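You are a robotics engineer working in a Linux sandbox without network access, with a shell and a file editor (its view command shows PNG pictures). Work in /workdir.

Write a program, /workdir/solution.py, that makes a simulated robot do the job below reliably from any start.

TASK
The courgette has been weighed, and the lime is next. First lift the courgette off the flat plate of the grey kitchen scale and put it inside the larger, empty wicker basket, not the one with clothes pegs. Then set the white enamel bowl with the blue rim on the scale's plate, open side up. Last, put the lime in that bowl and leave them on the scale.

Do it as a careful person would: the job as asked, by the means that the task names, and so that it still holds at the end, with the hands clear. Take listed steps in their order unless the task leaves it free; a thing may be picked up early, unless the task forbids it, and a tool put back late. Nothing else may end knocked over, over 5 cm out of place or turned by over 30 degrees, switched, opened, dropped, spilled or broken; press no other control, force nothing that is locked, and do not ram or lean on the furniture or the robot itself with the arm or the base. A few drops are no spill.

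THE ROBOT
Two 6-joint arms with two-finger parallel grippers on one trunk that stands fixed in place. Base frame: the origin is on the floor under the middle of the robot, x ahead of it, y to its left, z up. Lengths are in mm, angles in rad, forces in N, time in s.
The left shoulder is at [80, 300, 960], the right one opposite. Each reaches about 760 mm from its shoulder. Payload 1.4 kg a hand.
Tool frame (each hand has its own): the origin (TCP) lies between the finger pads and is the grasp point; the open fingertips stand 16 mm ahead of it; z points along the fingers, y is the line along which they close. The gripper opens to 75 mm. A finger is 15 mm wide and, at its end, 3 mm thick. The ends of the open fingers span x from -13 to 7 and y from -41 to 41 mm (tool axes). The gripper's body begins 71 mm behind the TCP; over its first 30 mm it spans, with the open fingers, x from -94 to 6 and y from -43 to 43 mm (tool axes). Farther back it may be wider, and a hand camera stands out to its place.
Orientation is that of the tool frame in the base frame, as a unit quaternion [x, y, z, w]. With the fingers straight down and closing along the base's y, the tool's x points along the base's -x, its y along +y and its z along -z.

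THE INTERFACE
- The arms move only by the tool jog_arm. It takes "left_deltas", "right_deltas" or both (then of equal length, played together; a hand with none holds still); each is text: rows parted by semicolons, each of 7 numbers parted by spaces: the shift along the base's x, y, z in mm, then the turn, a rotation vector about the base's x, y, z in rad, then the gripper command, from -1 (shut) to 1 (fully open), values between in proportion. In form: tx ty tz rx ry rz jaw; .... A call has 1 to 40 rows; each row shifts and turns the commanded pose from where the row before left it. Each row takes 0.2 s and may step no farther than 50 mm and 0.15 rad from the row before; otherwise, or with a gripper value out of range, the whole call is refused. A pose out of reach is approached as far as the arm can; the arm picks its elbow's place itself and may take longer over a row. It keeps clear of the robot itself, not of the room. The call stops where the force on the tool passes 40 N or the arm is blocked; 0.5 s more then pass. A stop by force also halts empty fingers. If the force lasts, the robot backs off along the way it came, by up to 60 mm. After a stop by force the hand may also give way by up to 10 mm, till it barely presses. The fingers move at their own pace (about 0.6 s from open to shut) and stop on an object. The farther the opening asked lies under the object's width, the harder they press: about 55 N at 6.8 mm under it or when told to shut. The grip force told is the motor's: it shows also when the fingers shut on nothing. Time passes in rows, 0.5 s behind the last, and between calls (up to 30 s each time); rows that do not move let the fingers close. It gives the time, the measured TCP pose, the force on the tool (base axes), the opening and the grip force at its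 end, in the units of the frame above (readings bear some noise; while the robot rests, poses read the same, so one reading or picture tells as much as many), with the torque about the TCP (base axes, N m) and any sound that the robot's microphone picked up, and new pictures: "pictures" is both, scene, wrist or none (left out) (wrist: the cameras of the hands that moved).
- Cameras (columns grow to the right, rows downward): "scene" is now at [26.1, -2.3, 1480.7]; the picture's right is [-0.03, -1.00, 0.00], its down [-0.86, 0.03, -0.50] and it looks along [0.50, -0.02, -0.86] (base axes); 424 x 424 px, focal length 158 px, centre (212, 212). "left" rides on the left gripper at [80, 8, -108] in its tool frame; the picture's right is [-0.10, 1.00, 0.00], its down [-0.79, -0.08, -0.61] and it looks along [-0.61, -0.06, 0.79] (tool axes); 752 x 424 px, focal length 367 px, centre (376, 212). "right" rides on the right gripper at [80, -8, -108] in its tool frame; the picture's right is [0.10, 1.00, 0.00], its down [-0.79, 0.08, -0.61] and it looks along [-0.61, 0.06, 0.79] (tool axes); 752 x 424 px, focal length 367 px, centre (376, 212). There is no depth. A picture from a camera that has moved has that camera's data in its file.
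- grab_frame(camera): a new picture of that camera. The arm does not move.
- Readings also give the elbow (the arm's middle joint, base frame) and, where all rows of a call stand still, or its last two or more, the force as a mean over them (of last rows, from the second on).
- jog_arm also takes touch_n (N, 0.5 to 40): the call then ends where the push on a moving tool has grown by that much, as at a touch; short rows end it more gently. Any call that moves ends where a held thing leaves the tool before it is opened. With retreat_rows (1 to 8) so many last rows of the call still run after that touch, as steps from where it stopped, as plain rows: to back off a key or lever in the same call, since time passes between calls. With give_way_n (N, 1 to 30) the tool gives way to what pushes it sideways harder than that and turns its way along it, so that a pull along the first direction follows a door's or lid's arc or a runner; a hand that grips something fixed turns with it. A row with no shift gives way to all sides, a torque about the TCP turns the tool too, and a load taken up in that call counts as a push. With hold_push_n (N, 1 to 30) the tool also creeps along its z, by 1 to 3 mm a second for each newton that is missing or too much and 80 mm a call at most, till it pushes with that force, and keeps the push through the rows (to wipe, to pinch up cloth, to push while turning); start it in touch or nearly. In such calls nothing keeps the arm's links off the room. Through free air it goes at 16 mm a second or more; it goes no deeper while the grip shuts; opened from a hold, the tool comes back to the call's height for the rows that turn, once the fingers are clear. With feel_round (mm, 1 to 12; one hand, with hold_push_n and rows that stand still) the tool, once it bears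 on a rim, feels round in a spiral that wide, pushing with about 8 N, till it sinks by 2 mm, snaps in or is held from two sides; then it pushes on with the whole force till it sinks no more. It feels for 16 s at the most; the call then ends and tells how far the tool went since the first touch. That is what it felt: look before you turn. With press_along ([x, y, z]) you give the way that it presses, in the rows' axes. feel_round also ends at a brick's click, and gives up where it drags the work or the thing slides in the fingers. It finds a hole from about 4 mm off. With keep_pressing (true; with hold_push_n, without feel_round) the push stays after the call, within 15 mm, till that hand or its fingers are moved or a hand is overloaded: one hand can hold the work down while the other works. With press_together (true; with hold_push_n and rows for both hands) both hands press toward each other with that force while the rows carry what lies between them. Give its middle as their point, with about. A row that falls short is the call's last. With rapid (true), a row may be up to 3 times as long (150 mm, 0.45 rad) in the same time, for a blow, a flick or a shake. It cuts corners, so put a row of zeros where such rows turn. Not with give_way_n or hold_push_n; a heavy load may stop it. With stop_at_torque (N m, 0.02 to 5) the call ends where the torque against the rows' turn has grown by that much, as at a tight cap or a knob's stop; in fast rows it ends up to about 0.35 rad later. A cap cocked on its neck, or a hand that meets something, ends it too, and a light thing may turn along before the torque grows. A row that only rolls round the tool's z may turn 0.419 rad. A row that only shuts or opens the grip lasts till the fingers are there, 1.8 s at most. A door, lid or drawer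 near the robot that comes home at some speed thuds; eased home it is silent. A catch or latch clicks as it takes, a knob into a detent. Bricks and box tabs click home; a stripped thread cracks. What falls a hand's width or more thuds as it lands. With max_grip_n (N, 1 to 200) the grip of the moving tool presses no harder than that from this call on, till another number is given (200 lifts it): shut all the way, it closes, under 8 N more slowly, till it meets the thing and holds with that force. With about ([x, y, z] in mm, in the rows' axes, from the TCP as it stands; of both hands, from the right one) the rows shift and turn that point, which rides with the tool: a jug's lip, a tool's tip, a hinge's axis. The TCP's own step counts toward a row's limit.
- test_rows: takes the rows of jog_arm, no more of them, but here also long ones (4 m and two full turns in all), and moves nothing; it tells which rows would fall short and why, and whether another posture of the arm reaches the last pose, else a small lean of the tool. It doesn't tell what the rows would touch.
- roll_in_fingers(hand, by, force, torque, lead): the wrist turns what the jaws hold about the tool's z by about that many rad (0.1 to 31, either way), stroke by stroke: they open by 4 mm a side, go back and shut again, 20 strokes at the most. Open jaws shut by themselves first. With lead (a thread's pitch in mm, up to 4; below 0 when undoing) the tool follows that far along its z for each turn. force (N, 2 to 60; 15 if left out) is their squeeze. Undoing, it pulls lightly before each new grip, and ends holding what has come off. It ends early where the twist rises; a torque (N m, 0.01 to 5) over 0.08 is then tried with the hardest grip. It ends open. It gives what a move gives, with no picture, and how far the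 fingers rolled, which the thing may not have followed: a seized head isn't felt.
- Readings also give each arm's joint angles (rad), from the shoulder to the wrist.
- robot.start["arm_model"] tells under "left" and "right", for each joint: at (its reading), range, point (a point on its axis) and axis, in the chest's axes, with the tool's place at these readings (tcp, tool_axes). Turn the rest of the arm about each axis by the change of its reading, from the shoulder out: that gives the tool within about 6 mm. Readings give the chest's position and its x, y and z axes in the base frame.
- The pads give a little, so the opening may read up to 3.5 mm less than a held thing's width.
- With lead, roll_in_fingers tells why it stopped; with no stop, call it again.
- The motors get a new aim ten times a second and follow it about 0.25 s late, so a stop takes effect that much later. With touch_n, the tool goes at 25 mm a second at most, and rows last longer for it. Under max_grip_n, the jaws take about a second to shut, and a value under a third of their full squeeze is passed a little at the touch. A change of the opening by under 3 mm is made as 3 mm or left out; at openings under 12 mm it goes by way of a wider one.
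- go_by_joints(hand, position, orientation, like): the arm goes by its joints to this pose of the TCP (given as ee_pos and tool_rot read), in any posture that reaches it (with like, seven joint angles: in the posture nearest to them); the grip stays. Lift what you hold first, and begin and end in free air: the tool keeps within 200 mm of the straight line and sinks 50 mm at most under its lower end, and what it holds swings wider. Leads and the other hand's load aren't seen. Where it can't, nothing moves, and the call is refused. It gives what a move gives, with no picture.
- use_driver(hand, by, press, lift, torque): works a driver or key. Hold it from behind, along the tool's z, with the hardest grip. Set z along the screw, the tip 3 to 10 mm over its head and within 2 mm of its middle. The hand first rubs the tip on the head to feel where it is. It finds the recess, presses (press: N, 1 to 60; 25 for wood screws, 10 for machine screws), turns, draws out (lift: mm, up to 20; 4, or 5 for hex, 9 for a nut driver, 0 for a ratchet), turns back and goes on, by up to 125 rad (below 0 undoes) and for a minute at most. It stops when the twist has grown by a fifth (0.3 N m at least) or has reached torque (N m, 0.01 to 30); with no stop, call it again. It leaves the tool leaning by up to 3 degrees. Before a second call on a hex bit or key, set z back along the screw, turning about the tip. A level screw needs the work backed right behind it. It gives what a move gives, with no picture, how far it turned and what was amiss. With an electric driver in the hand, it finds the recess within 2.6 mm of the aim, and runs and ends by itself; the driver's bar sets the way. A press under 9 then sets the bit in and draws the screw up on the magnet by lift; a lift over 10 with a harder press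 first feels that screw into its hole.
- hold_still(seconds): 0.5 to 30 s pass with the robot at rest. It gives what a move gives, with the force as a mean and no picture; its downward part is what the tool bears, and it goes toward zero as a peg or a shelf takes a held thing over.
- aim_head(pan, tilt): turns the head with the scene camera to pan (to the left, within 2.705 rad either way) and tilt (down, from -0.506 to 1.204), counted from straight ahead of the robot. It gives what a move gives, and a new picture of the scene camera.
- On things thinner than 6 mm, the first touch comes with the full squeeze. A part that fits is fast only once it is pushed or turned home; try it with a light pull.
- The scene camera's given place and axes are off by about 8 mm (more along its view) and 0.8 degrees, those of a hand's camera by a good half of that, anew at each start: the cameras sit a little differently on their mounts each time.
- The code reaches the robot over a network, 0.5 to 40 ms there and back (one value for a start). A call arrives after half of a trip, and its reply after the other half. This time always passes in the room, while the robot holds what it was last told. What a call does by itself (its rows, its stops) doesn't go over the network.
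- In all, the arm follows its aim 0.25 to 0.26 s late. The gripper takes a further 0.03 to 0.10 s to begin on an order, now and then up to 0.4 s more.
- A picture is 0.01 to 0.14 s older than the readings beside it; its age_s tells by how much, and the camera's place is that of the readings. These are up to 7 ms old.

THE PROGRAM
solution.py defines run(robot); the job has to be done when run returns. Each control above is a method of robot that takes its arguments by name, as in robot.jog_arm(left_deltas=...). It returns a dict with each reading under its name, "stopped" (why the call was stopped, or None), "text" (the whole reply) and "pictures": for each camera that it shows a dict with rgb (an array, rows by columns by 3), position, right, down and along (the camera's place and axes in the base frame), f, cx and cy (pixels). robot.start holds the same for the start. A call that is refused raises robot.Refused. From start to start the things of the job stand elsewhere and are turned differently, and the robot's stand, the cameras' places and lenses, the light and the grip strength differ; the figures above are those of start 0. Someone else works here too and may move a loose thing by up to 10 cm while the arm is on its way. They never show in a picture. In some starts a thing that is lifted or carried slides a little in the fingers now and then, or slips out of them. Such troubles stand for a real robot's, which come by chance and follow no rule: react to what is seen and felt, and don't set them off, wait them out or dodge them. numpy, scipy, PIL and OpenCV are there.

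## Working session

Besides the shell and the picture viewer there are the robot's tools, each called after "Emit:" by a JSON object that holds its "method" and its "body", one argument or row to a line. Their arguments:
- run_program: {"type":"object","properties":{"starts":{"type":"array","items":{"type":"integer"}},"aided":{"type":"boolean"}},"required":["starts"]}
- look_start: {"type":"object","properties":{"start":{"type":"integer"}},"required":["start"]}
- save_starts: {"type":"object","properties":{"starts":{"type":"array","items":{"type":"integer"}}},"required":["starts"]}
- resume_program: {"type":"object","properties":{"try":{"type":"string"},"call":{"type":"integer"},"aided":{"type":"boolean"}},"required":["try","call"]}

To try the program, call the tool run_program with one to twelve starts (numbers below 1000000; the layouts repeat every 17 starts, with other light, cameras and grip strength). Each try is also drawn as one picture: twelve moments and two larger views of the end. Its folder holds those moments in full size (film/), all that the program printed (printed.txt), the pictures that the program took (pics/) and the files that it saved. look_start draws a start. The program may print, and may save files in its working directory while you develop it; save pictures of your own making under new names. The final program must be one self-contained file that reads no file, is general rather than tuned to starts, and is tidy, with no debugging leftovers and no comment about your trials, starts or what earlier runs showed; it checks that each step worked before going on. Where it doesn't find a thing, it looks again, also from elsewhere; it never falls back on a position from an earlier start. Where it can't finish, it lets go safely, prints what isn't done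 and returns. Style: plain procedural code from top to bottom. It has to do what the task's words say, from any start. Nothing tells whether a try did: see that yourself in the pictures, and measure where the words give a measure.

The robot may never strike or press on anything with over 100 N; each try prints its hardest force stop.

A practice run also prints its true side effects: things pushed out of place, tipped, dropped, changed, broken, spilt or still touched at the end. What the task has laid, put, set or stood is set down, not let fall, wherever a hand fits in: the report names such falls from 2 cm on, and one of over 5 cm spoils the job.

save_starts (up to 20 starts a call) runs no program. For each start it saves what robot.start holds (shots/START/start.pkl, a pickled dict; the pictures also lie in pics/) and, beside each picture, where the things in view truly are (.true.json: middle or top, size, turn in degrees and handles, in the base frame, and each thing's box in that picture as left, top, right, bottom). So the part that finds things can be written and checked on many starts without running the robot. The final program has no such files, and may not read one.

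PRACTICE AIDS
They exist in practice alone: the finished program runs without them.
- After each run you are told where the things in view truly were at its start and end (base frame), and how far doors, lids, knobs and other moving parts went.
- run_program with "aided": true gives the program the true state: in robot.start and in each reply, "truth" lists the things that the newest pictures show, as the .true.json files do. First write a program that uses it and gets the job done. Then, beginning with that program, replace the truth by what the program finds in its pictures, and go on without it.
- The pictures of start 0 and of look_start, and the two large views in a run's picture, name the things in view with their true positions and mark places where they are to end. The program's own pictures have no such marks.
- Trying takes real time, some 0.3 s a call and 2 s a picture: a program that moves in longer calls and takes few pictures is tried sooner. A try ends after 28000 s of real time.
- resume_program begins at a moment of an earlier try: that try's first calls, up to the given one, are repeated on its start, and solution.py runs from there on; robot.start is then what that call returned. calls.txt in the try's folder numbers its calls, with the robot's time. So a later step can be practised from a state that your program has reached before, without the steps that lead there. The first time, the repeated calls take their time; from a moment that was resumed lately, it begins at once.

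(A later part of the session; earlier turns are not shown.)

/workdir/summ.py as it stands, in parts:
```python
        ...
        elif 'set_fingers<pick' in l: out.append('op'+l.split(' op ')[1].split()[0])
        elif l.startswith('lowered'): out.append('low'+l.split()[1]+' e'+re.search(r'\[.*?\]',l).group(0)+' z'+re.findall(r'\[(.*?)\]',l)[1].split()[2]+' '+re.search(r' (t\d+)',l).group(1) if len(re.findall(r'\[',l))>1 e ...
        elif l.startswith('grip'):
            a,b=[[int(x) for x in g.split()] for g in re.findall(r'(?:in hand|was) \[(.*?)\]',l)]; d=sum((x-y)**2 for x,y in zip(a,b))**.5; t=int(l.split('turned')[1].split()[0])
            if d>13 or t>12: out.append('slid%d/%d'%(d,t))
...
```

Emit:
{"method": "run_program", "body": {
  "starts": [100,101,102,103,104,105,106,107,108,109],
  "aided": false
}}

```text
start 100: the program ran to its end; ended at 174 s after 98 calls; force stops 0; side effects: none; picture: runs/014_start100/film.png
truly, at the start (base frame, mm): courgette middle [500.0, -22.0, 966.0], turned -90.0 degrees; mending basket middle [494.0, -342.0, 965.0], turned -155.0 degrees; enamel bowl middle [507.0, 420.0, 961.0], turned 60.0 degrees; kitchen scale pan top [508.0, -22.0, 943.0], turned -90.0 degrees; lime middle [465.0, 156.0, 948.0], turned 62.0 degrees; card laundry ticket middle [660.0, 410.0, 925.0], turned -90.0 degrees; kitchen scale middle [490.0, -22.0, 934.0], turned -90.0 degrees; card laundry ticket middle [720.0, 410.0, 925.0], turned -95.0 degrees
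truly, at the end (base frame, mm): courgette middle [501.0, -343.0, 955.0], turned -125.0 degrees; mending basket middle [494.0, -343.0, 965.0], turned -156.0 degrees; enamel bowl middle [516.0, -22.0, 979.0], turned 67.0 degrees; kitchen scale pan top [508.0, -22.0, 943.0], turned -90.0 degrees; lime middle [517.0, -21.0, 970.0], turned 64.0 degrees; rechargeable cell middle [461.0, 691.0, 932.0], turned -96.0 degrees; rechargeable cell middle [511.0, 691.0, 932.0], turned -89.0 degrees; leak alarm middle [483.0, 850.0, 938.0], turned -90.0 degrees; yellow duster middle [533.0, -811.0, 926.0], its own corners [[414.0, -731.0, 926.0], [449.0, -925.0, 926.0], [645.0, -890.0, 926.0], [610.0, -696.0, 926.0]], 100% lying open
truly, parts that move: peg leg cn turns from 0 (shut) to 17 (open) degrees: -0 at the start, -0 to -0 on the way, -0 at the end; peg leg ck turns from 0 (shut) to 17 (open) degrees: -0 at the start, -0 to -0 on the way, -0 at the end; peg leg cl turns from 0 (shut) to 17 (open) degrees: -0 at the start, -0 to -0 on the way, -0 at the end; pegs drawer slides from 0 (shut) to 460 (open) mm: 0.2 at the start, 0.2 to 0.2 on the way, 0.2 at the end; kitchen scale tare button slides from 0 (shut) to 2 (open) mm: -0 at the start, -0 to -0 on the way, -0 at the end; peg leg co turns from 0 (shut) to 17 (open) degrees: -0 at the start, -0 to -0 on the way, -0 at the end; moisture meter switch turns from 0 (shut) to 36 (open) degrees: -0 at the start, -0 to -0 on the way, -0 at the end; cells drawer slides from 0 (shut) to 460 (open) mm: 0 at the start, 0 to 0 on the way, 0 at the end

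start 101: the program ran to its end; ended at 183 s after 103 calls; force stops 0; side effects: none; picture: runs/014_start101/film.png
truly, at the start (base frame, mm): courgette middle [600.0, 19.0, 966.0], turned -90.0 degrees; mending basket middle [613.0, -306.0, 965.0], turned 104.0 degrees; enamel bowl middle [597.0, 398.0, 961.0], turned 40.0 degrees; kitchen scale pan top [608.0, 19.0, 943.0], turned -90.0 degrees; lime middle [569.0, 199.0, 948.0], turned -1.0 degrees; kitchen scale middle [590.0, 19.0, 934.0], turned -90.0 degrees; card laundry ticket middle [760.0, 310.0, 925.0], turned -90.0 degrees; cells drawer middle [767.0, 295.0, 772.0], slid to 0.0 (shut 0.0, open 460.0); pegs drawer middle [767.0, -360.0, 772.0], slid to 0.2 (shut 0.0, open 460.0); laundry pod middle [784.0, -170.0, 933.0], turned -76.0 degrees; card laundry ticket middle [820.0, 310.0, 925.0], turned -95.0 degrees
truly, at the end (base frame, mm): courgette middle [591.0, -264.0, 954.0], turned -99.0 degrees; mending basket middle [582.0, -261.0, 965.0], turned 104.0 degrees; enamel bowl middle [600.0, 33.0, 979.0], turned 33.0 degrees; kitchen scale pan top [608.0, 19.0, 943.0], turned -90.0 degrees; lime middle [617.0, 27.0, 970.0], turned -30.0 degrees
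truly, parts that move: cells drawer slides from 0 (shut) to 460 (open) mm: 0 at the start, 0 to 0 on the way, 0 at the end; pegs drawer slides from 0 (shut) to 460 (open) mm: 0.2 at the start, 0.2 to 0.2 on the way, 0.2 at the end; peg leg ck turns from 0 (shut) to 17 (open) degrees: -0 at the start, -0 to -0 on the way, -0 at the end; peg leg cl turns from 0 (shut) to 17 (open) degrees: -0 at the start, -0 to -0 on the way, -0 at the end; peg leg cn turns from 0 (shut) to 17 (open) degrees: -0 at the start, -0 to -0 on the way, -0 at the end; kitchen scale tare button slides from 0 (shut) to 2 (open) mm: -0 at the start, -0 to -0 on the way, -0 at the end; moisture meter switch turns from 0 (shut) to 36 (open) degrees: -0 at the start, -0 to -0 on the way, -0 at the end; pods drawer slides from 0 (shut) to 460 (open) mm: 0 at the start, 0 to 0 on the way, 0 at the end

start 102: the program ran to its end; ended at 216 s after 118 calls; force stops 0; side effects: none; picture: runs/014_start102/film.png
truly, at the start (base frame, mm): courgette middle [550.0, -59.0, 966.0], turned -90.0 degrees; mending basket middle [551.0, -457.0, 965.0], turned -32.0 degrees; enamel bowl middle [531.0, 295.0, 961.0], turned -26.0 degrees; kitchen scale pan top [558.0, -59.0, 943.0], turned -90.0 degrees; lime middle [510.0, 100.0, 948.0], turned 39.0 degrees; kitchen scale middle [540.0, -59.0, 934.0], turned -90.0 degrees; card laundry ticket middle [710.0, 360.0, 925.0], turned -90.0 degrees; pegs drawer middle [717.0, -310.0, 772.0], slid to 0.2 (shut 0.0, open 460.0); cells drawer middle [717.0, 345.0, 772.0], slid to 0.0 (shut 0.0, open 460.0); rechargeable cell middle [561.0, 641.0, 932.0], turned -89.0 degrees
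truly, at the end (base frame, mm): courgette middle [547.0, -445.0, 954.0], turned 178.0 degrees; mending basket middle [551.0, -457.0, 965.0], turned -31.0 degrees; enamel bowl middle [565.0, -61.0, 979.0], turned -33.0 degrees; kitchen scale pan top [558.0, -59.0, 943.0], turned -90.0 degrees; lime middle [584.0, -50.0, 970.0], turned 42.0 degrees; rechargeable cell middle [511.0, 641.0, 932.0], turned -96.0 degrees; rechargeable cell middle [561.0, 641.0, 932.0], turned -89.0 degrees
truly, parts that move: pegs drawer slides from 0 (shut) to 460 (open) mm: 0.2 at the start, 0.2 to 0.2 on the way, 0.2 at the end; cells drawer slides from 0 (shut) to 460 (open) mm: 0 at the start, 0 to 0 on the way, 0 at the end; peg leg ck turns from 0 (shut) to 17 (open) degrees: -0 at the start, -0 to -0 on the way, -0 at the end; kitchen scale tare button slides from 0 (shut) to 2 (open) mm: -0 at the start, -0 to -0 on the way, -0 at the end; moisture meter switch turns from 0 (shut) to 36 (open) degrees: -0 at the start, -0 to -0 on the way, -0 at the end; peg leg cl turns from 0 (shut) to 17 (open) degrees: -0 at the start, -0 to -0 on the way, -0 at the end; pods drawer slides from 0 (shut) to 460 (open) mm: 0 at the start, 0 to 0 on the way, 0 at the end; tealights drawer slides from 0 (shut) to 460 (open) mm: 0 at the start, 0 to 0 on the way, 0 at the end

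start 103: the program ran to its end; ended at 180 s after 100 calls; force stops 0; side effects: none; picture: runs/014_start103/film.png
truly, at the start (base frame, mm): courgette middle [600.0, -89.0, 966.0], turned -90.0 degrees; mending basket middle [592.0, -397.0, 965.0], turned -103.0 degrees; enamel bowl middle [553.0, 324.0, 961.0], turned 16.0 degrees; kitchen scale pan top [608.0, -89.0, 943.0], turned -90.0 degrees; lime middle [501.0, 55.0, 948.0], turned 5.0 degrees; kitchen scale middle [590.0, -89.0, 934.0], turned -90.0 degrees; rechargeable cell middle [561.0, 591.0, 932.0], turned -96.0 degrees; pegs drawer middle [767.0, -360.0, 772.0], slid to 0.2 (shut 0.0, open 460.0); laundry pod middle [784.0, -170.0, 933.0], turned -76.0 degrees; rechargeable cell middle [611.0, 591.0, 932.0], turned -89.0 degrees
truly, at the end (base frame, mm): courgette middle [601.0, -400.0, 954.0], turned -127.0 degrees; mending basket middle [593.0, -396.0, 965.0], turned -103.0 degrees; enamel bowl middle [603.0, -86.0, 979.0], turned 2.0 degrees; kitchen scale pan top [608.0, -89.0, 943.0], turned -90.0 degrees; lime middle [620.0, -70.0, 970.0], turned 6.0 degrees; rechargeable cell middle [561.0, 591.0, 932.0], turned -96.0 degrees
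truly, parts that move: pegs drawer slides from 0 (shut) to 460 (open) mm: 0.2 at the start, 0.2 to 0.2 on the way, 0.2 at the end; peg leg cn turns from 0 (shut) to 17 (open) degrees: -0 at the start, -0 to -0 on the way, -0 at the end; peg leg co turns from 0 (shut) to 17 (open) degrees: -0 at the start, -0 to -0 on the way, -0 at the end; kitchen scale tare button slides from 0 (shut) to 2 (open) mm: -0 at the start, -0 to -0 on the way, -0 at the end; moisture meter switch turns from 0 (shut) to 36 (open) degrees: -0 at the start, -0 to -0 on the way, -0 at the end; peg leg ck turns from 0 (shut) to 17 (open) degrees: -0 at the start, -0 to -0 on the way, -0 at the end; peg leg cl turns from 0 (shut) to 17 (open) degrees: -0 at the start, -0 to -0 on the way, -0 at the end; cells drawer slides from 0 (shut) to 460 (open) mm: 0 at the start, 0 to 0 on the way, 0 at the end

start 104: the program ran to its end; ended at 178 s after 102 calls; force stops 0; side effects: none; picture: runs/014_start104/film.png
truly, at the start (base frame, mm): courgette middle [650.0, 43.0, 966.0], turned -90.0 degrees; mending basket middle [635.0, -298.0, 965.0], turned 30.0 degrees; enamel bowl middle [676.0, 450.0, 961.0], turned 3.0 degrees; kitchen scale pan top [658.0, 43.0, 943.0], turned -90.0 degrees; lime middle [546.0, 179.0, 948.0], turned -113.0 degrees; kitchen scale middle [640.0, 43.0, 934.0], turned -90.0 degrees; card laundry ticket middle [810.0, 360.0, 925.0], turned -90.0 degrees; cells drawer middle [817.0, 345.0, 772.0], slid to 0.0 (shut 0.0, open 460.0)
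truly, at the end (base frame, mm): courgette middle [643.0, -306.0, 954.0], turned -126.0 degrees; mending basket middle [635.0, -298.0, 965.0], turned 30.0 degrees; enamel bowl middle [655.0, 47.0, 979.0], turned -20.0 degrees; kitchen scale pan top [658.0, 43.0, 943.0], turned -90.0 degrees; lime middle [672.0, 22.0, 970.0], turned -36.0 degrees
truly, parts that move: cells drawer slides from 0 (shut) to 460 (open) mm: 0 at the start, 0 to 0 on the way, 0 at the end; pegs drawer slides from 0 (shut) to 460 (open) mm: 0.2 at the start, 0.2 to 0.2 on the way, 0.2 at the end; peg leg ck turns from 0 (shut) to 17 (open) degrees: -0 at the start, -0 to -0 on the way, -0 at the end; peg leg cl turns from 0 (shut) to 17 (open) degrees: -0 at the start, -0 to -0 on the way, -0 at the end; kitchen scale tare button slides from 0 (shut) to 2 (open) mm: -0 at the start, -0 to -0 on the way, -0 at the end; pods drawer slides from 0 (shut) to 460 (open) mm: 0 at the start, 0 to 0 on the way, 0 at the end; moisture meter switch turns from 0 (shut) to 36 (open) degrees: -0 at the start, -0 to -0 on the way, -0 at the end; button press ram slides from 0 (shut) to 64 (open) mm: 0 at the start, 0 to 0 on the way, 0 at the end

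start 105: the program ran to its end; ended at 176 s after 100 calls; force stops 0; side effects: none; picture: runs/014_start105/film.png
truly, at the start (base frame, mm): courgette middle [550.0, -95.0, 966.0], turned -90.0 degrees; mending basket middle [545.0, -411.0, 965.0], turned 160.0 degrees; enamel bowl middle [494.0, 330.0, 961.0], turned 106.0 degrees; kitchen scale pan top [558.0, -95.0, 943.0], turned -90.0 degrees; lime middle [608.0, 78.0, 948.0], turned 118.0 degrees; kitchen scale middle [540.0, -95.0, 934.0], turned -90.0 degrees; rechargeable cell middle [561.0, 591.0, 932.0], turned -89.0 degrees; card laundry ticket middle [710.0, 310.0, 925.0], turned -90.0 degrees; cells drawer middle [717.0, 295.0, 772.0], slid to 0.0 (shut 0.0, open 460.0); pegs drawer middle [717.0, -360.0, 772.0], slid to 0.2 (shut 0.0, open 460.0); laundry pod middle [734.0, -170.0, 933.0], turned -76.0 degrees
truly, at the end (base frame, mm): courgette middle [550.0, -414.0, 954.0], turned -171.0 degrees; mending basket middle [545.0, -411.0, 965.0], turned 160.0 degrees; enamel bowl middle [562.0, -91.0, 979.0], turned 109.0 degrees; kitchen scale pan top [558.0, -95.0, 943.0], turned -90.0 degrees; lime middle [573.0, -103.0, 970.0], turned 122.0 degrees; rechargeable cell middle [511.0, 591.0, 932.0], turned -96.0 degrees; leak alarm middle [533.0, 750.0, 938.0], turned -90.0 degrees; rechargeable cell middle [561.0, 591.0, 932.0], turned -89.0 degrees
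truly, parts that move: cells drawer slides from 0 (shut) to 460 (open) mm: 0 at the start, 0 to 0 on the way, 0 at the end; pegs drawer slides from 0 (shut) to 460 (open) mm: 0.2 at the start, 0.2 to 0.2 on the way, 0.2 at the end; kitchen scale tare button slides from 0 (shut) to 2 (open) mm: -0 at the start, -0 to -0 on the way, -0 at the end; peg leg cn turns from 0 (shut) to 17 (open) degrees: -0 at the start, -0 to -0 on the way, -0 at the end; peg leg ck turns from 0 (shut) to 17 (open) degrees: -0 at the start, -0 to -0 on the way, -0 at the end; peg leg co turns from 0 (shut) to 17 (open) degrees: -0 at the start, -0 to -0 on the way, -0 at the end; peg leg cl turns from 0 (shut) to 17 (open) degrees: -0 at the start, -0 to -0 on the way, -0 at the end; pods drawer slides from 0 (shut) to 460 (open) mm: 0 at the start, 0 to 0 on the way, 0 at the end

start 106: the program ran to its end; ended at 223 s after 119 calls; force stops 0; side effects: none; picture: runs/014_start106/film.png
truly, at the start (base frame, mm): courgette middle [600.0, -34.0, 966.0], turned -90.0 degrees; mending basket middle [558.0, -346.0, 965.0], turned 79.0 degrees; enamel bowl middle [614.0, 368.0, 961.0], turned 152.0 degrees; kitchen scale pan top [608.0, -34.0, 943.0], turned -90.0 degrees; lime middle [612.0, 117.0, 948.0], turned 160.0 degrees; card laundry ticket middle [760.0, 260.0, 925.0], turned -90.0 degrees; cells drawer middle [767.0, 245.0, 772.0], slid to 0.0 (shut 0.0, open 460.0); kitchen scale middle [590.0, -34.0, 934.0], turned -90.0 degrees; card laundry ticket middle [820.0, 260.0, 925.0], turned -95.0 degrees; leak alarm middle [583.0, 700.0, 938.0], turned -90.0 degrees
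truly, at the end (base frame, mm): courgette middle [555.0, -351.0, 954.0], turned -126.0 degrees; mending basket middle [558.0, -346.0, 965.0], turned 79.0 degrees; enamel bowl middle [617.0, -37.0, 979.0], turned 162.0 degrees; kitchen scale pan top [608.0, -34.0, 943.0], turned -90.0 degrees; lime middle [635.0, -49.0, 970.0], turned 170.0 degrees; rechargeable cell middle [561.0, 541.0, 932.0], turned -96.0 degrees
truly, parts that move: cells drawer slides from 0 (shut) to 460 (open) mm: 0 at the start, 0 to 0 on the way, 0 at the end; peg leg ck turns from 0 (shut) to 17 (open) degrees: -0 at the start, -0 to -0 on the way, -0 at the end; peg leg cl turns from 0 (shut) to 17 (open) degrees: -0 at the start, -0 to -0 on the way, -0 at the end; peg leg cn turns from 0 (shut) to 17 (open) degrees: -0 at the start, -0 to -0 on the way, -0 at the end; kitchen scale tare button slides from 0 (shut) to 2 (open) mm: -0 at the start, -0 to -0 on the way, -0 at the end; pegs drawer slides from 0 (shut) to 460 (open) mm: 0.2 at the start, 0.2 to 0.2 on the way, 0.2 at the end; pods drawer slides from 0 (shut) to 460 (open) mm: 0 at the start, 0 to 0 on the way, 0 at the end; moisture meter switch turns from 0 (shut) to 36 (open) degrees: -0 at the start, -0 to -0 on the way, -0 at the end

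start 107: the program ran to its end; ended at 191 s after 108 calls; force stops 0; side effects: none; picture: runs/014_start107/film.png
truly, at the start (base frame, mm): courgette middle [585.0, 0.0, 966.0], turned -90.0 degrees; mending basket middle [549.0, -360.0, 965.0], turned 12.0 degrees; enamel bowl middle [500.0, 366.0, 961.0], turned -11.0 degrees; kitchen scale pan top [593.0, 0.0, 943.0], turned -90.0 degrees; lime middle [550.0, 176.0, 948.0], turned 0.0 degrees; kitchen scale middle [575.0, 0.0, 934.0], turned -90.0 degrees; card laundry ticket middle [710.0, 360.0, 925.0], turned -90.0 degrees; pegs drawer middle [717.0, -310.0, 772.0], slid to 0.2 (shut 0.0, open 460.0); rechargeable cell middle [561.0, 641.0, 932.0], turned -89.0 degrees; cells drawer middle [717.0, 345.0, 772.0], slid to 0.0 (shut 0.0, open 460.0)
truly, at the end (base frame, mm): courgette middle [554.0, -365.0, 955.0], turned -136.0 degrees; mending basket middle [550.0, -359.0, 965.0], turned 12.0 degrees; enamel bowl middle [606.0, -9.0, 979.0], turned -27.0 degrees; kitchen scale pan top [593.0, 0.0, 943.0], turned -90.0 degrees; lime middle [638.0, -23.0, 971.0], turned -13.0 degrees; rechargeable cell middle [511.0, 641.0, 932.0], turned -96.0 degrees; rechargeable cell middle [561.0, 641.0, 932.0], turned -89.0 degrees
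truly, parts that move: pegs drawer slides from 0 (shut) to 460 (open) mm: 0.2 at the start, 0.2 to 0.2 on the way, 0.2 at the end; cells drawer slides from 0 (shut) to 460 (open) mm: 0 at the start, 0 to 0 on the way, 0 at the end; peg leg cm turns from 0 (shut) to 17 (open) degrees: -0 at the start, -0 to -0 on the way, -0 at the end; peg leg cn turns from 0 (shut) to 17 (open) degrees: -0 at the start, -0 to -0 on the way, -0 at the end; peg leg co turns from 0 (shut) to 17 (open) degrees: -0 at the start, -0 to -0 on the way, -0 at the end; kitchen scale tare button slides from 0 (shut) to 2 (open) mm: -0 at the start, -0 to -0 on the way, -0 at the end; moisture meter switch turns from 0 (shut) to 36 (open) degrees: -0 at the start, -0 to -0 on the way, -0 at the end; peg leg cl turns from 0 (shut) to 17 (open) degrees: -0 at the start, -0 to -0 on the way, -0 at the end

start 108: the program ran to its end; ended at 174 s after 102 calls; force stops 0; side effects: none; picture: runs/014_start108/film.png
truly, at the start (base frame, mm): courgette middle [600.0, -124.0, 966.0], turned -90.0 degrees; mending basket middle [590.0, -459.0, 965.0], turned -135.0 degrees; enamel bowl middle [565.0, 230.0, 961.0], turned 130.0 degrees; kitchen scale pan top [608.0, -124.0, 943.0], turned -90.0 degrees; lime middle [501.0, 13.0, 948.0], turned 177.0 degrees; kitchen scale middle [590.0, -124.0, 934.0], turned -90.0 degrees; card laundry ticket middle [760.0, 310.0, 925.0], turned -90.0 degrees; cells drawer middle [767.0, 295.0, 772.0], slid to 0.0 (shut 0.0, open 460.0); pegs drawer middle [767.0, -360.0, 772.0], slid to 0.2 (shut 0.0, open 460.0); laundry pod middle [784.0, -170.0, 933.0], turned -76.0 degrees; card laundry ticket middle [820.0, 310.0, 925.0],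 turned -95.0 degrees
truly, at the end (base frame, mm): courgette middle [598.0, -457.0, 957.0], turned -96.0 degrees; mending basket middle [590.0, -458.0, 965.0], turned -135.0 degrees; enamel bowl middle [606.0, -124.0, 979.0], turned 111.0 degrees; kitchen scale pan top [608.0, -124.0, 943.0], turned -90.0 degrees; lime middle [607.0, -128.0, 970.0], turned -167.0 degrees; rechargeable cell middle [561.0, 591.0, 932.0], turned -96.0 degrees
truly, parts that move: cells drawer slides from 0 (shut) to 460 (open) mm: 0 at the start, 0 to 0 on the way, 0 at the end; pegs drawer slides from 0 (shut) to 460 (open) mm: 0.2 at the start, 0.2 to 0.2 on the way, 0.2 at the end; kitchen scale tare button slides from 0 (shut) to 2 (open) mm: -0 at the start, -0 to -0 on the way, -0 at the end; peg leg cn turns from 0 (shut) to 17 (open) degrees: -0 at the start, -0 to -0 on the way, -0 at the end; peg leg ck turns from 0 (shut) to 17 (open) degrees: -0 at the start, -0 to -0 on the way, -0 at the end; peg leg co turns from 0 (shut) to 17 (open) degrees: -0 at the start, -0 to -0 on the way, -0 at the end; peg leg cl turns from 0 (shut) to 17 (open) degrees: -0 at the start, -0 to -0 on the way, -0 at the end; moisture meter switch turns from 0 (shut) to 36 (open) degrees: -0 at the start, -0 to -0 on the way, -0 at the end

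start 109: the program ran to its end; ended at 225 s after 120 calls; force stops 0; side effects: none; picture: runs/014_start109/film.png
truly, at the start (base frame, mm): courgette middle [550.0, -123.0, 966.0], turned -90.0 degrees; mending basket middle [546.0, -450.0, 965.0], turned -62.0 degrees; enamel bowl middle [567.0, 308.0, 961.0], turned -79.0 degrees; kitchen scale pan top [558.0, -123.0, 943.0], turned -90.0 degrees; lime middle [499.0, 135.0, 948.0], turned 146.0 degrees; kitchen scale middle [540.0, -123.0, 934.0], turned -90.0 degrees; rechargeable cell middle [511.0, 591.0, 932.0], turned -96.0 degrees; rechargeable cell middle [561.0, 591.0, 932.0], turned -89.0 degrees; card laundry ticket middle [710.0, 310.0, 925.0], turned -90.0 degrees; cells drawer middle [717.0, 295.0, 772.0], slid to 0.0 (shut 0.0, open 460.0); pegs drawer middle [717.0, -360.0, 772.0], slid to 0.2 (shut 0.0, open 460.0); laundry pod middle [734.0, -170.0, 933.0], turned -76.0 degrees
truly, at the end (base frame, mm): courgette middle [548.0, -451.0, 954.0], turned -93.0 degrees; mending basket middle [546.0, -451.0, 965.0], turned -63.0 degrees; enamel bowl middle [564.0, -125.0, 979.0], turned -102.0 degrees; kitchen scale pan top [558.0, -123.0, 943.0], turned -90.0 degrees; lime middle [578.0, -125.0, 970.0], turned 137.0 degrees; rechargeable cell middle [511.0, 591.0, 932.0], turned -96.0 degrees; leak alarm middle [533.0, 750.0, 938.0], turned -90.0 degrees; rechargeable cell middle [561.0, 591.0, 932.0], turned -89.0 degrees
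truly, parts that move: cells drawer slides from 0 (shut) to 460 (open) mm: 0 at the start, 0 to 0 on the way, 0 at the end; pegs drawer slides from 0 (shut) to 460 (open) mm: 0.2 at the start, 0.2 to 0.2 on the way, 0.2 at the end; peg leg ck turns from 0 (shut) to 17 (open) degrees: -0 at the start, -0 to -0 on the way, -0 at the end; peg leg cn turns from 0 (shut) to 17 (open) degrees: -0 at the start, -0 to -0 on the way, -0 at the end; peg leg cl turns from 0 (shut) to 17 (open) degrees: -0 at the start, -0 to -0 on the way, -0 at the end; peg leg co turns from 0 (shut) to 17 (open) degrees: -0 at the start, -0 to -0 on the way, -0 at the end; kitchen scale tare button slides from 0 (shut) to 2 (open) mm: -0 at the start, -0 to -0 on the way, -0 at the end; moisture meter switch turns from 0 (shut) to 36 (open) degrees: -0 at the start, -0 to -0 on the way, -0 at the end
```

```bash
cd /workdir && python - <<'E'
s=open('summ.py').read()
s=s.replace("else 'low'+l.split()[1])","else 'low'+l.split()[1])\n        elif 'set_fingers<let_go' in l: out.append('rel')\n        elif 'Not done' in l: out.append(l)")
open('summ.py','w').write(s)
E
python summ.py 014 | tr -d '\n' | sed 's/014_/\n/g; s/  */ /g'; cat runs/014_start10*/printed.txt
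```

```text
start100 co: op40.3 low-4 rel bo: op3.3 low2 rel li: op45.5 low-4 rel
start101 co: op42.0 moved-ba low2 rel bo: op8.0 low8 rel li: op44.8 slid4/22 low-11 rel
start102 co: op40.7 low-2 rel bo: op3.0 STOP(travel the held thing left t) rel bo: op3.0 low4 rel li: op43.3 low-4 rel
start103 co: op42.0 low-1 rel bo: op3.2 low5 rel li: op44.5 low-12 rel
start104 co: op40.6 low7 rel bo: moved-bo op2.6 low1 rel li: op45.8 low-12 rel
start105 co: op40.6 low-2 rel bo: op2.6 low2 rel li: op44.6 low-6 rel
start106 co: op41.6 low10 rel bo: op7.2 STOP(travel the held thing left t) rel bo: op7.2 low-1 rel li: op46.8 low-2 rel
start107 co: op40.9 low-1 rel bo: op5.3 low3 rel li: op44.6 low-6 rel
start108 co: op40.7 low13 rel bo: op6.0 low-1 rel li: op44.8 low-4 rel
start109 co: op40.8 STOP(travel the held thing left t) rel co: op44.1 low4 rel bo: op8.1 low3 rel li: op50.5 low-3 rel
```

View /workdir/runs/014_start109/film.png

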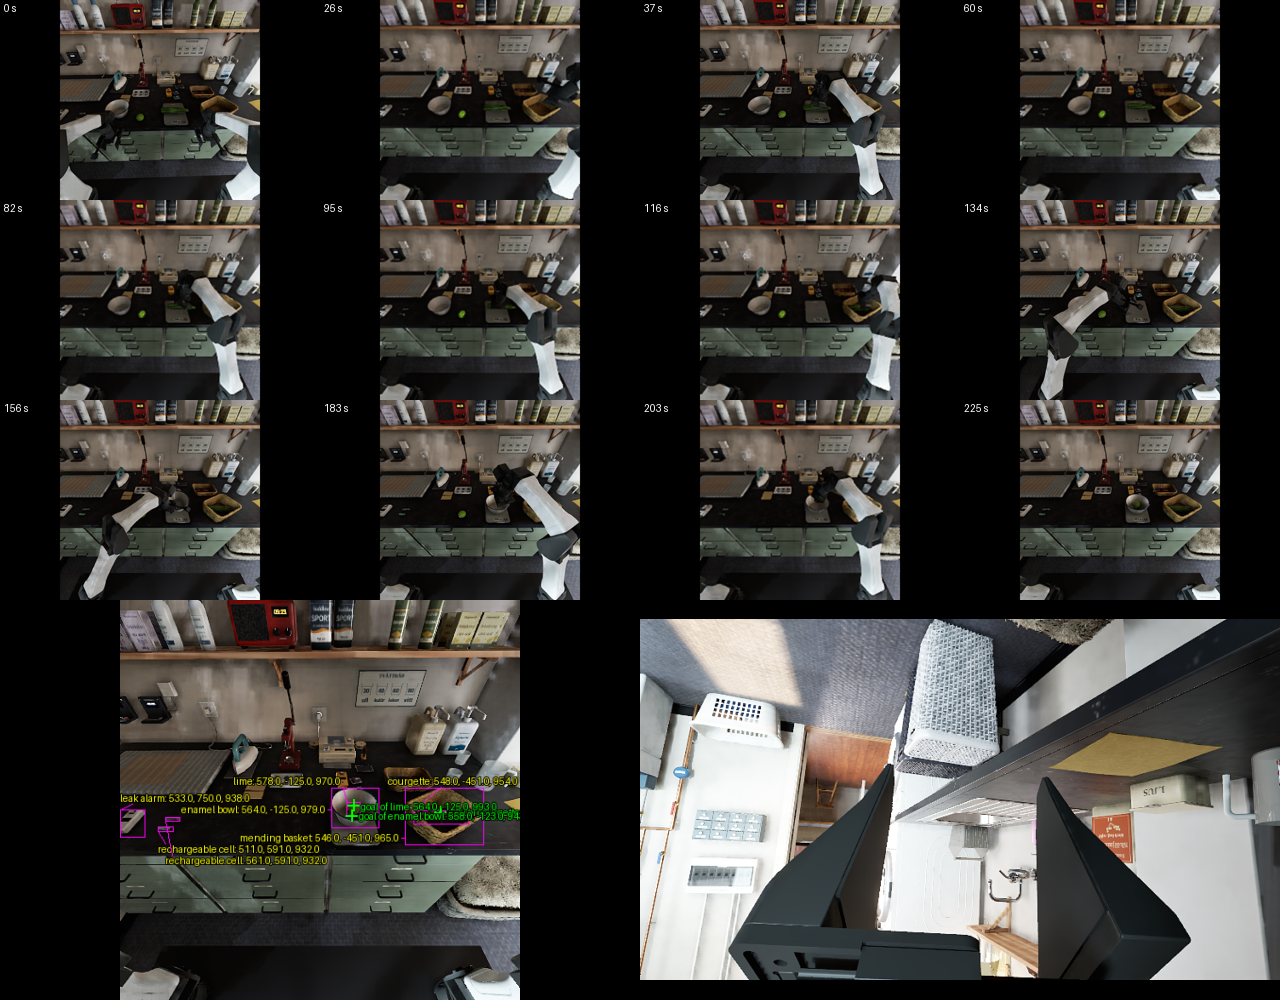

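```bash
cd /workdir && for s in 102 106 109; do grep -B5 -A12 STOP runs/014_start$s/log.txt | grep -v "any head\|near head\|near hand\|true" | cut -c1-170; echo; done; grep -h "left the\|STOP" runs/0{08,09,10,11,12}*/log.txt | cut -c1-150
```

```text
  follow [458 291 976] tilt 21 lean -20 slant  -5
 99.5 l slide<pick 6 [459 290 976] lag [1 2 6] op 55.1 0  
102.4 l set_fingers<pick 3 [460 290 973] lag [2 1 3] op 3.0 34  
104.1 l lift<pick 6 [447 289 997] lag [-8 1 -17] op 3.0 34  
    grip bo[521 298 991] y0 t3 dip3 in hand [-11 -66 33] was [-4 -64 35] turned 1 mer 0.43 0.44 
106.8 l travel<hover 17 [485 178 1054] lag [0 0 0] op 0.0 38  STOP stopped in row 7 (left hand): the held thing left the tool; the comman
108.2 l set_fingers<let_go 3 [485 178 1054] lag [0 0 0] op 30.0 0  
109.7 l slide<let_go 5 [476 179 1081] lag [1 -1 -7] op 30.0 0  
113.6 l travel<park 17 [152 623 1087] lag [2 -3 -2] op 30.0 0  
SURVEY ba[550 -457 965] bo[645 155 960] sc[539 -62 934] co[546 -447 954] li[510 98 948]
=== move bowl
  plan left bowl 2.9 [572 168 976] tilt 20 lean -20 slant  -0
  plan right bowl inf
125.3 l travel<go_over 30 [505 11 1088] lag [0 1 5] op 30.0 0  
    hand True bias [-6 -8 8 2 11 16] ba[551 -456 965] bo[645 156 960] sc[539 -61 934] co[546 -446 954] li[510 98 948]

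 99.9 l slide<pick 6 [535 347 987] lag [0 1 8] op 55.0 0  
100.9 l pick<move_thing 2 [537 346 980] lag [0 0 7] op 55.0 0  
103.6 l set_fingers<pick 3 [539 347 977] lag [2 0 4] op 7.2 41  
105.5 l lift<pick 7 [525 344 995] lag [-9 -1 -23] op 7.2 40  
    grip bo[589 372 976] y0 t1 dip-0 in hand [-11 -57 41] was [-9 -61 40] turned 1 mer 0.56 0.55 
108.0 l travel<hover 18 [552 244 1040] lag [0 0 0] op 0.0 41  STOP stopped in row 7 (left hand): the held thing left the tool; the comman
109.3 l set_fingers<let_go 3 [552 244 1040] lag [0 0 0] op 30.0 0  
110.7 l slide<let_go 4 [540 247 1064] lag [0 0 -10] op 30.0 0  
114.5 l travel<park 16 [155 627 1088] lag [4 1 -1] op 30.0 0  
SURVEY ba[557 -341 965] bo[606 310 960] sc[590 -32 934] co[552 -349 954] li[611 121 948]
=== move bowl
  plan left bowl 6.8 [533 297 976] tilt 21 lean -20 slant  -5
  plan right bowl inf
125.7 l travel<go_over 29 [543 43 1082] lag [-1 2 2] op 30.0 0  

 44.4 r slide<pick 5 [539 -123 987] lag [0 -2 9] op 75.0 0  
 45.3 r pick<move_thing 2 [540 -122 978] lag [0 -2 7] op 75.0 0  
 48.0 r set_fingers<pick 3 [541 -121 975] lag [0 -2 4] op 40.8 19  
 50.0 r lift<pick 7 [534 -123 996] lag [-4 -3 -21] op 40.8 19  
    grip co[536 -129 990] y-91 t2 dip-1 in hand [8 0 5] was [8 0 5] turned 0 mer 
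 52.0 r travel<hover 17 [540 -189 1062] lag [0 0 0] op 24.6 0  STOP stopped in row 6 (right hand): the held thing left the tool; the comma
 53.4 r set_fingers<let_go 3 [540 -188 1063] lag [0 1 0] op 61.9 0  
 54.7 r slide<let_go 4 [529 -194 1098] lag [0 2 2] op 61.9 0  
 59.9 r travel<park 23 [152 -624 1085] lag [2 1 -4] op 61.9 0  
SURVEY ba[536 -455 965] bo[559 299 960] sc[531 -129 934] co[550 -164 966] li[492 127 948]
=== move courgette
  plan left courgette inf
  plan right courgette 6.3 [549 -159 968] tilt 21 lean -18 slant  10
 71.5 r travel<go_over 12 [494 -402 1124] lag [-2 0 2] op 61.9 0  

 81.3 l travel<put 15 [ 535.5  206.8 1053.4] lag [  2.3 177.8  32.2] op 0.0 0 bo[577, 280, 961] y51 t0 STOP stopped in row 7 (left hand): the held thi
 66.0 l travel<put 19 [ 484.9  181.7 1059.1] lag [  1.8 253.3  13.2] op 0.0 28 bo[559, 225, 961] y80 t0 STOP stopped in row 8 (left hand): the held th
 84.7 l travel<put 14 [ 487.7  151.3 1063.4] lag [  3.1 218.   17.5] op 0.0 9 bo[542, 224, 961] y117 t0 STOP stopped in row 5 (left hand): the held th
 31.1 r travel<put 28 [598.4 -30.2 997. ] lag [ 53.3 321.2 -68.4] op 25.2 0 co[641, -44, 963] y-100 t127 STOP stopped in row 1 (right hand): the held 
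 33.8 r travel<put 18 [ 598.3 -106.  1048.9] lag [ 51.7 249.5 -42. ] op 25.2 0 co[596, -78, 967] y-106 t28 STOP stopped in row 8 (right hand): the hel
 34.1 r travel<put 16 [ 598.7 -224.7 1069.9] lag [ 28.6 233.3 -33.6] op 21.8 0 co[627, -175, 965] y-104 t90 STOP stopped in row 6 (right hand): the he
 46.4 r travel<hover 18 [599 -4 1035] lag [0 0 0] op 15.6 0 co[632 11 966] y-96 t64 STOP stopped in row 3 (right hand): the held thing left the tool; 
 58.3 r settle<hover 3 [581 -335 1079] lag [0 0 0] op 9.8 0 co[585 -333 952] y-20 t97 STOP stopped in row 3 (right hand): the held thing left the tool
```

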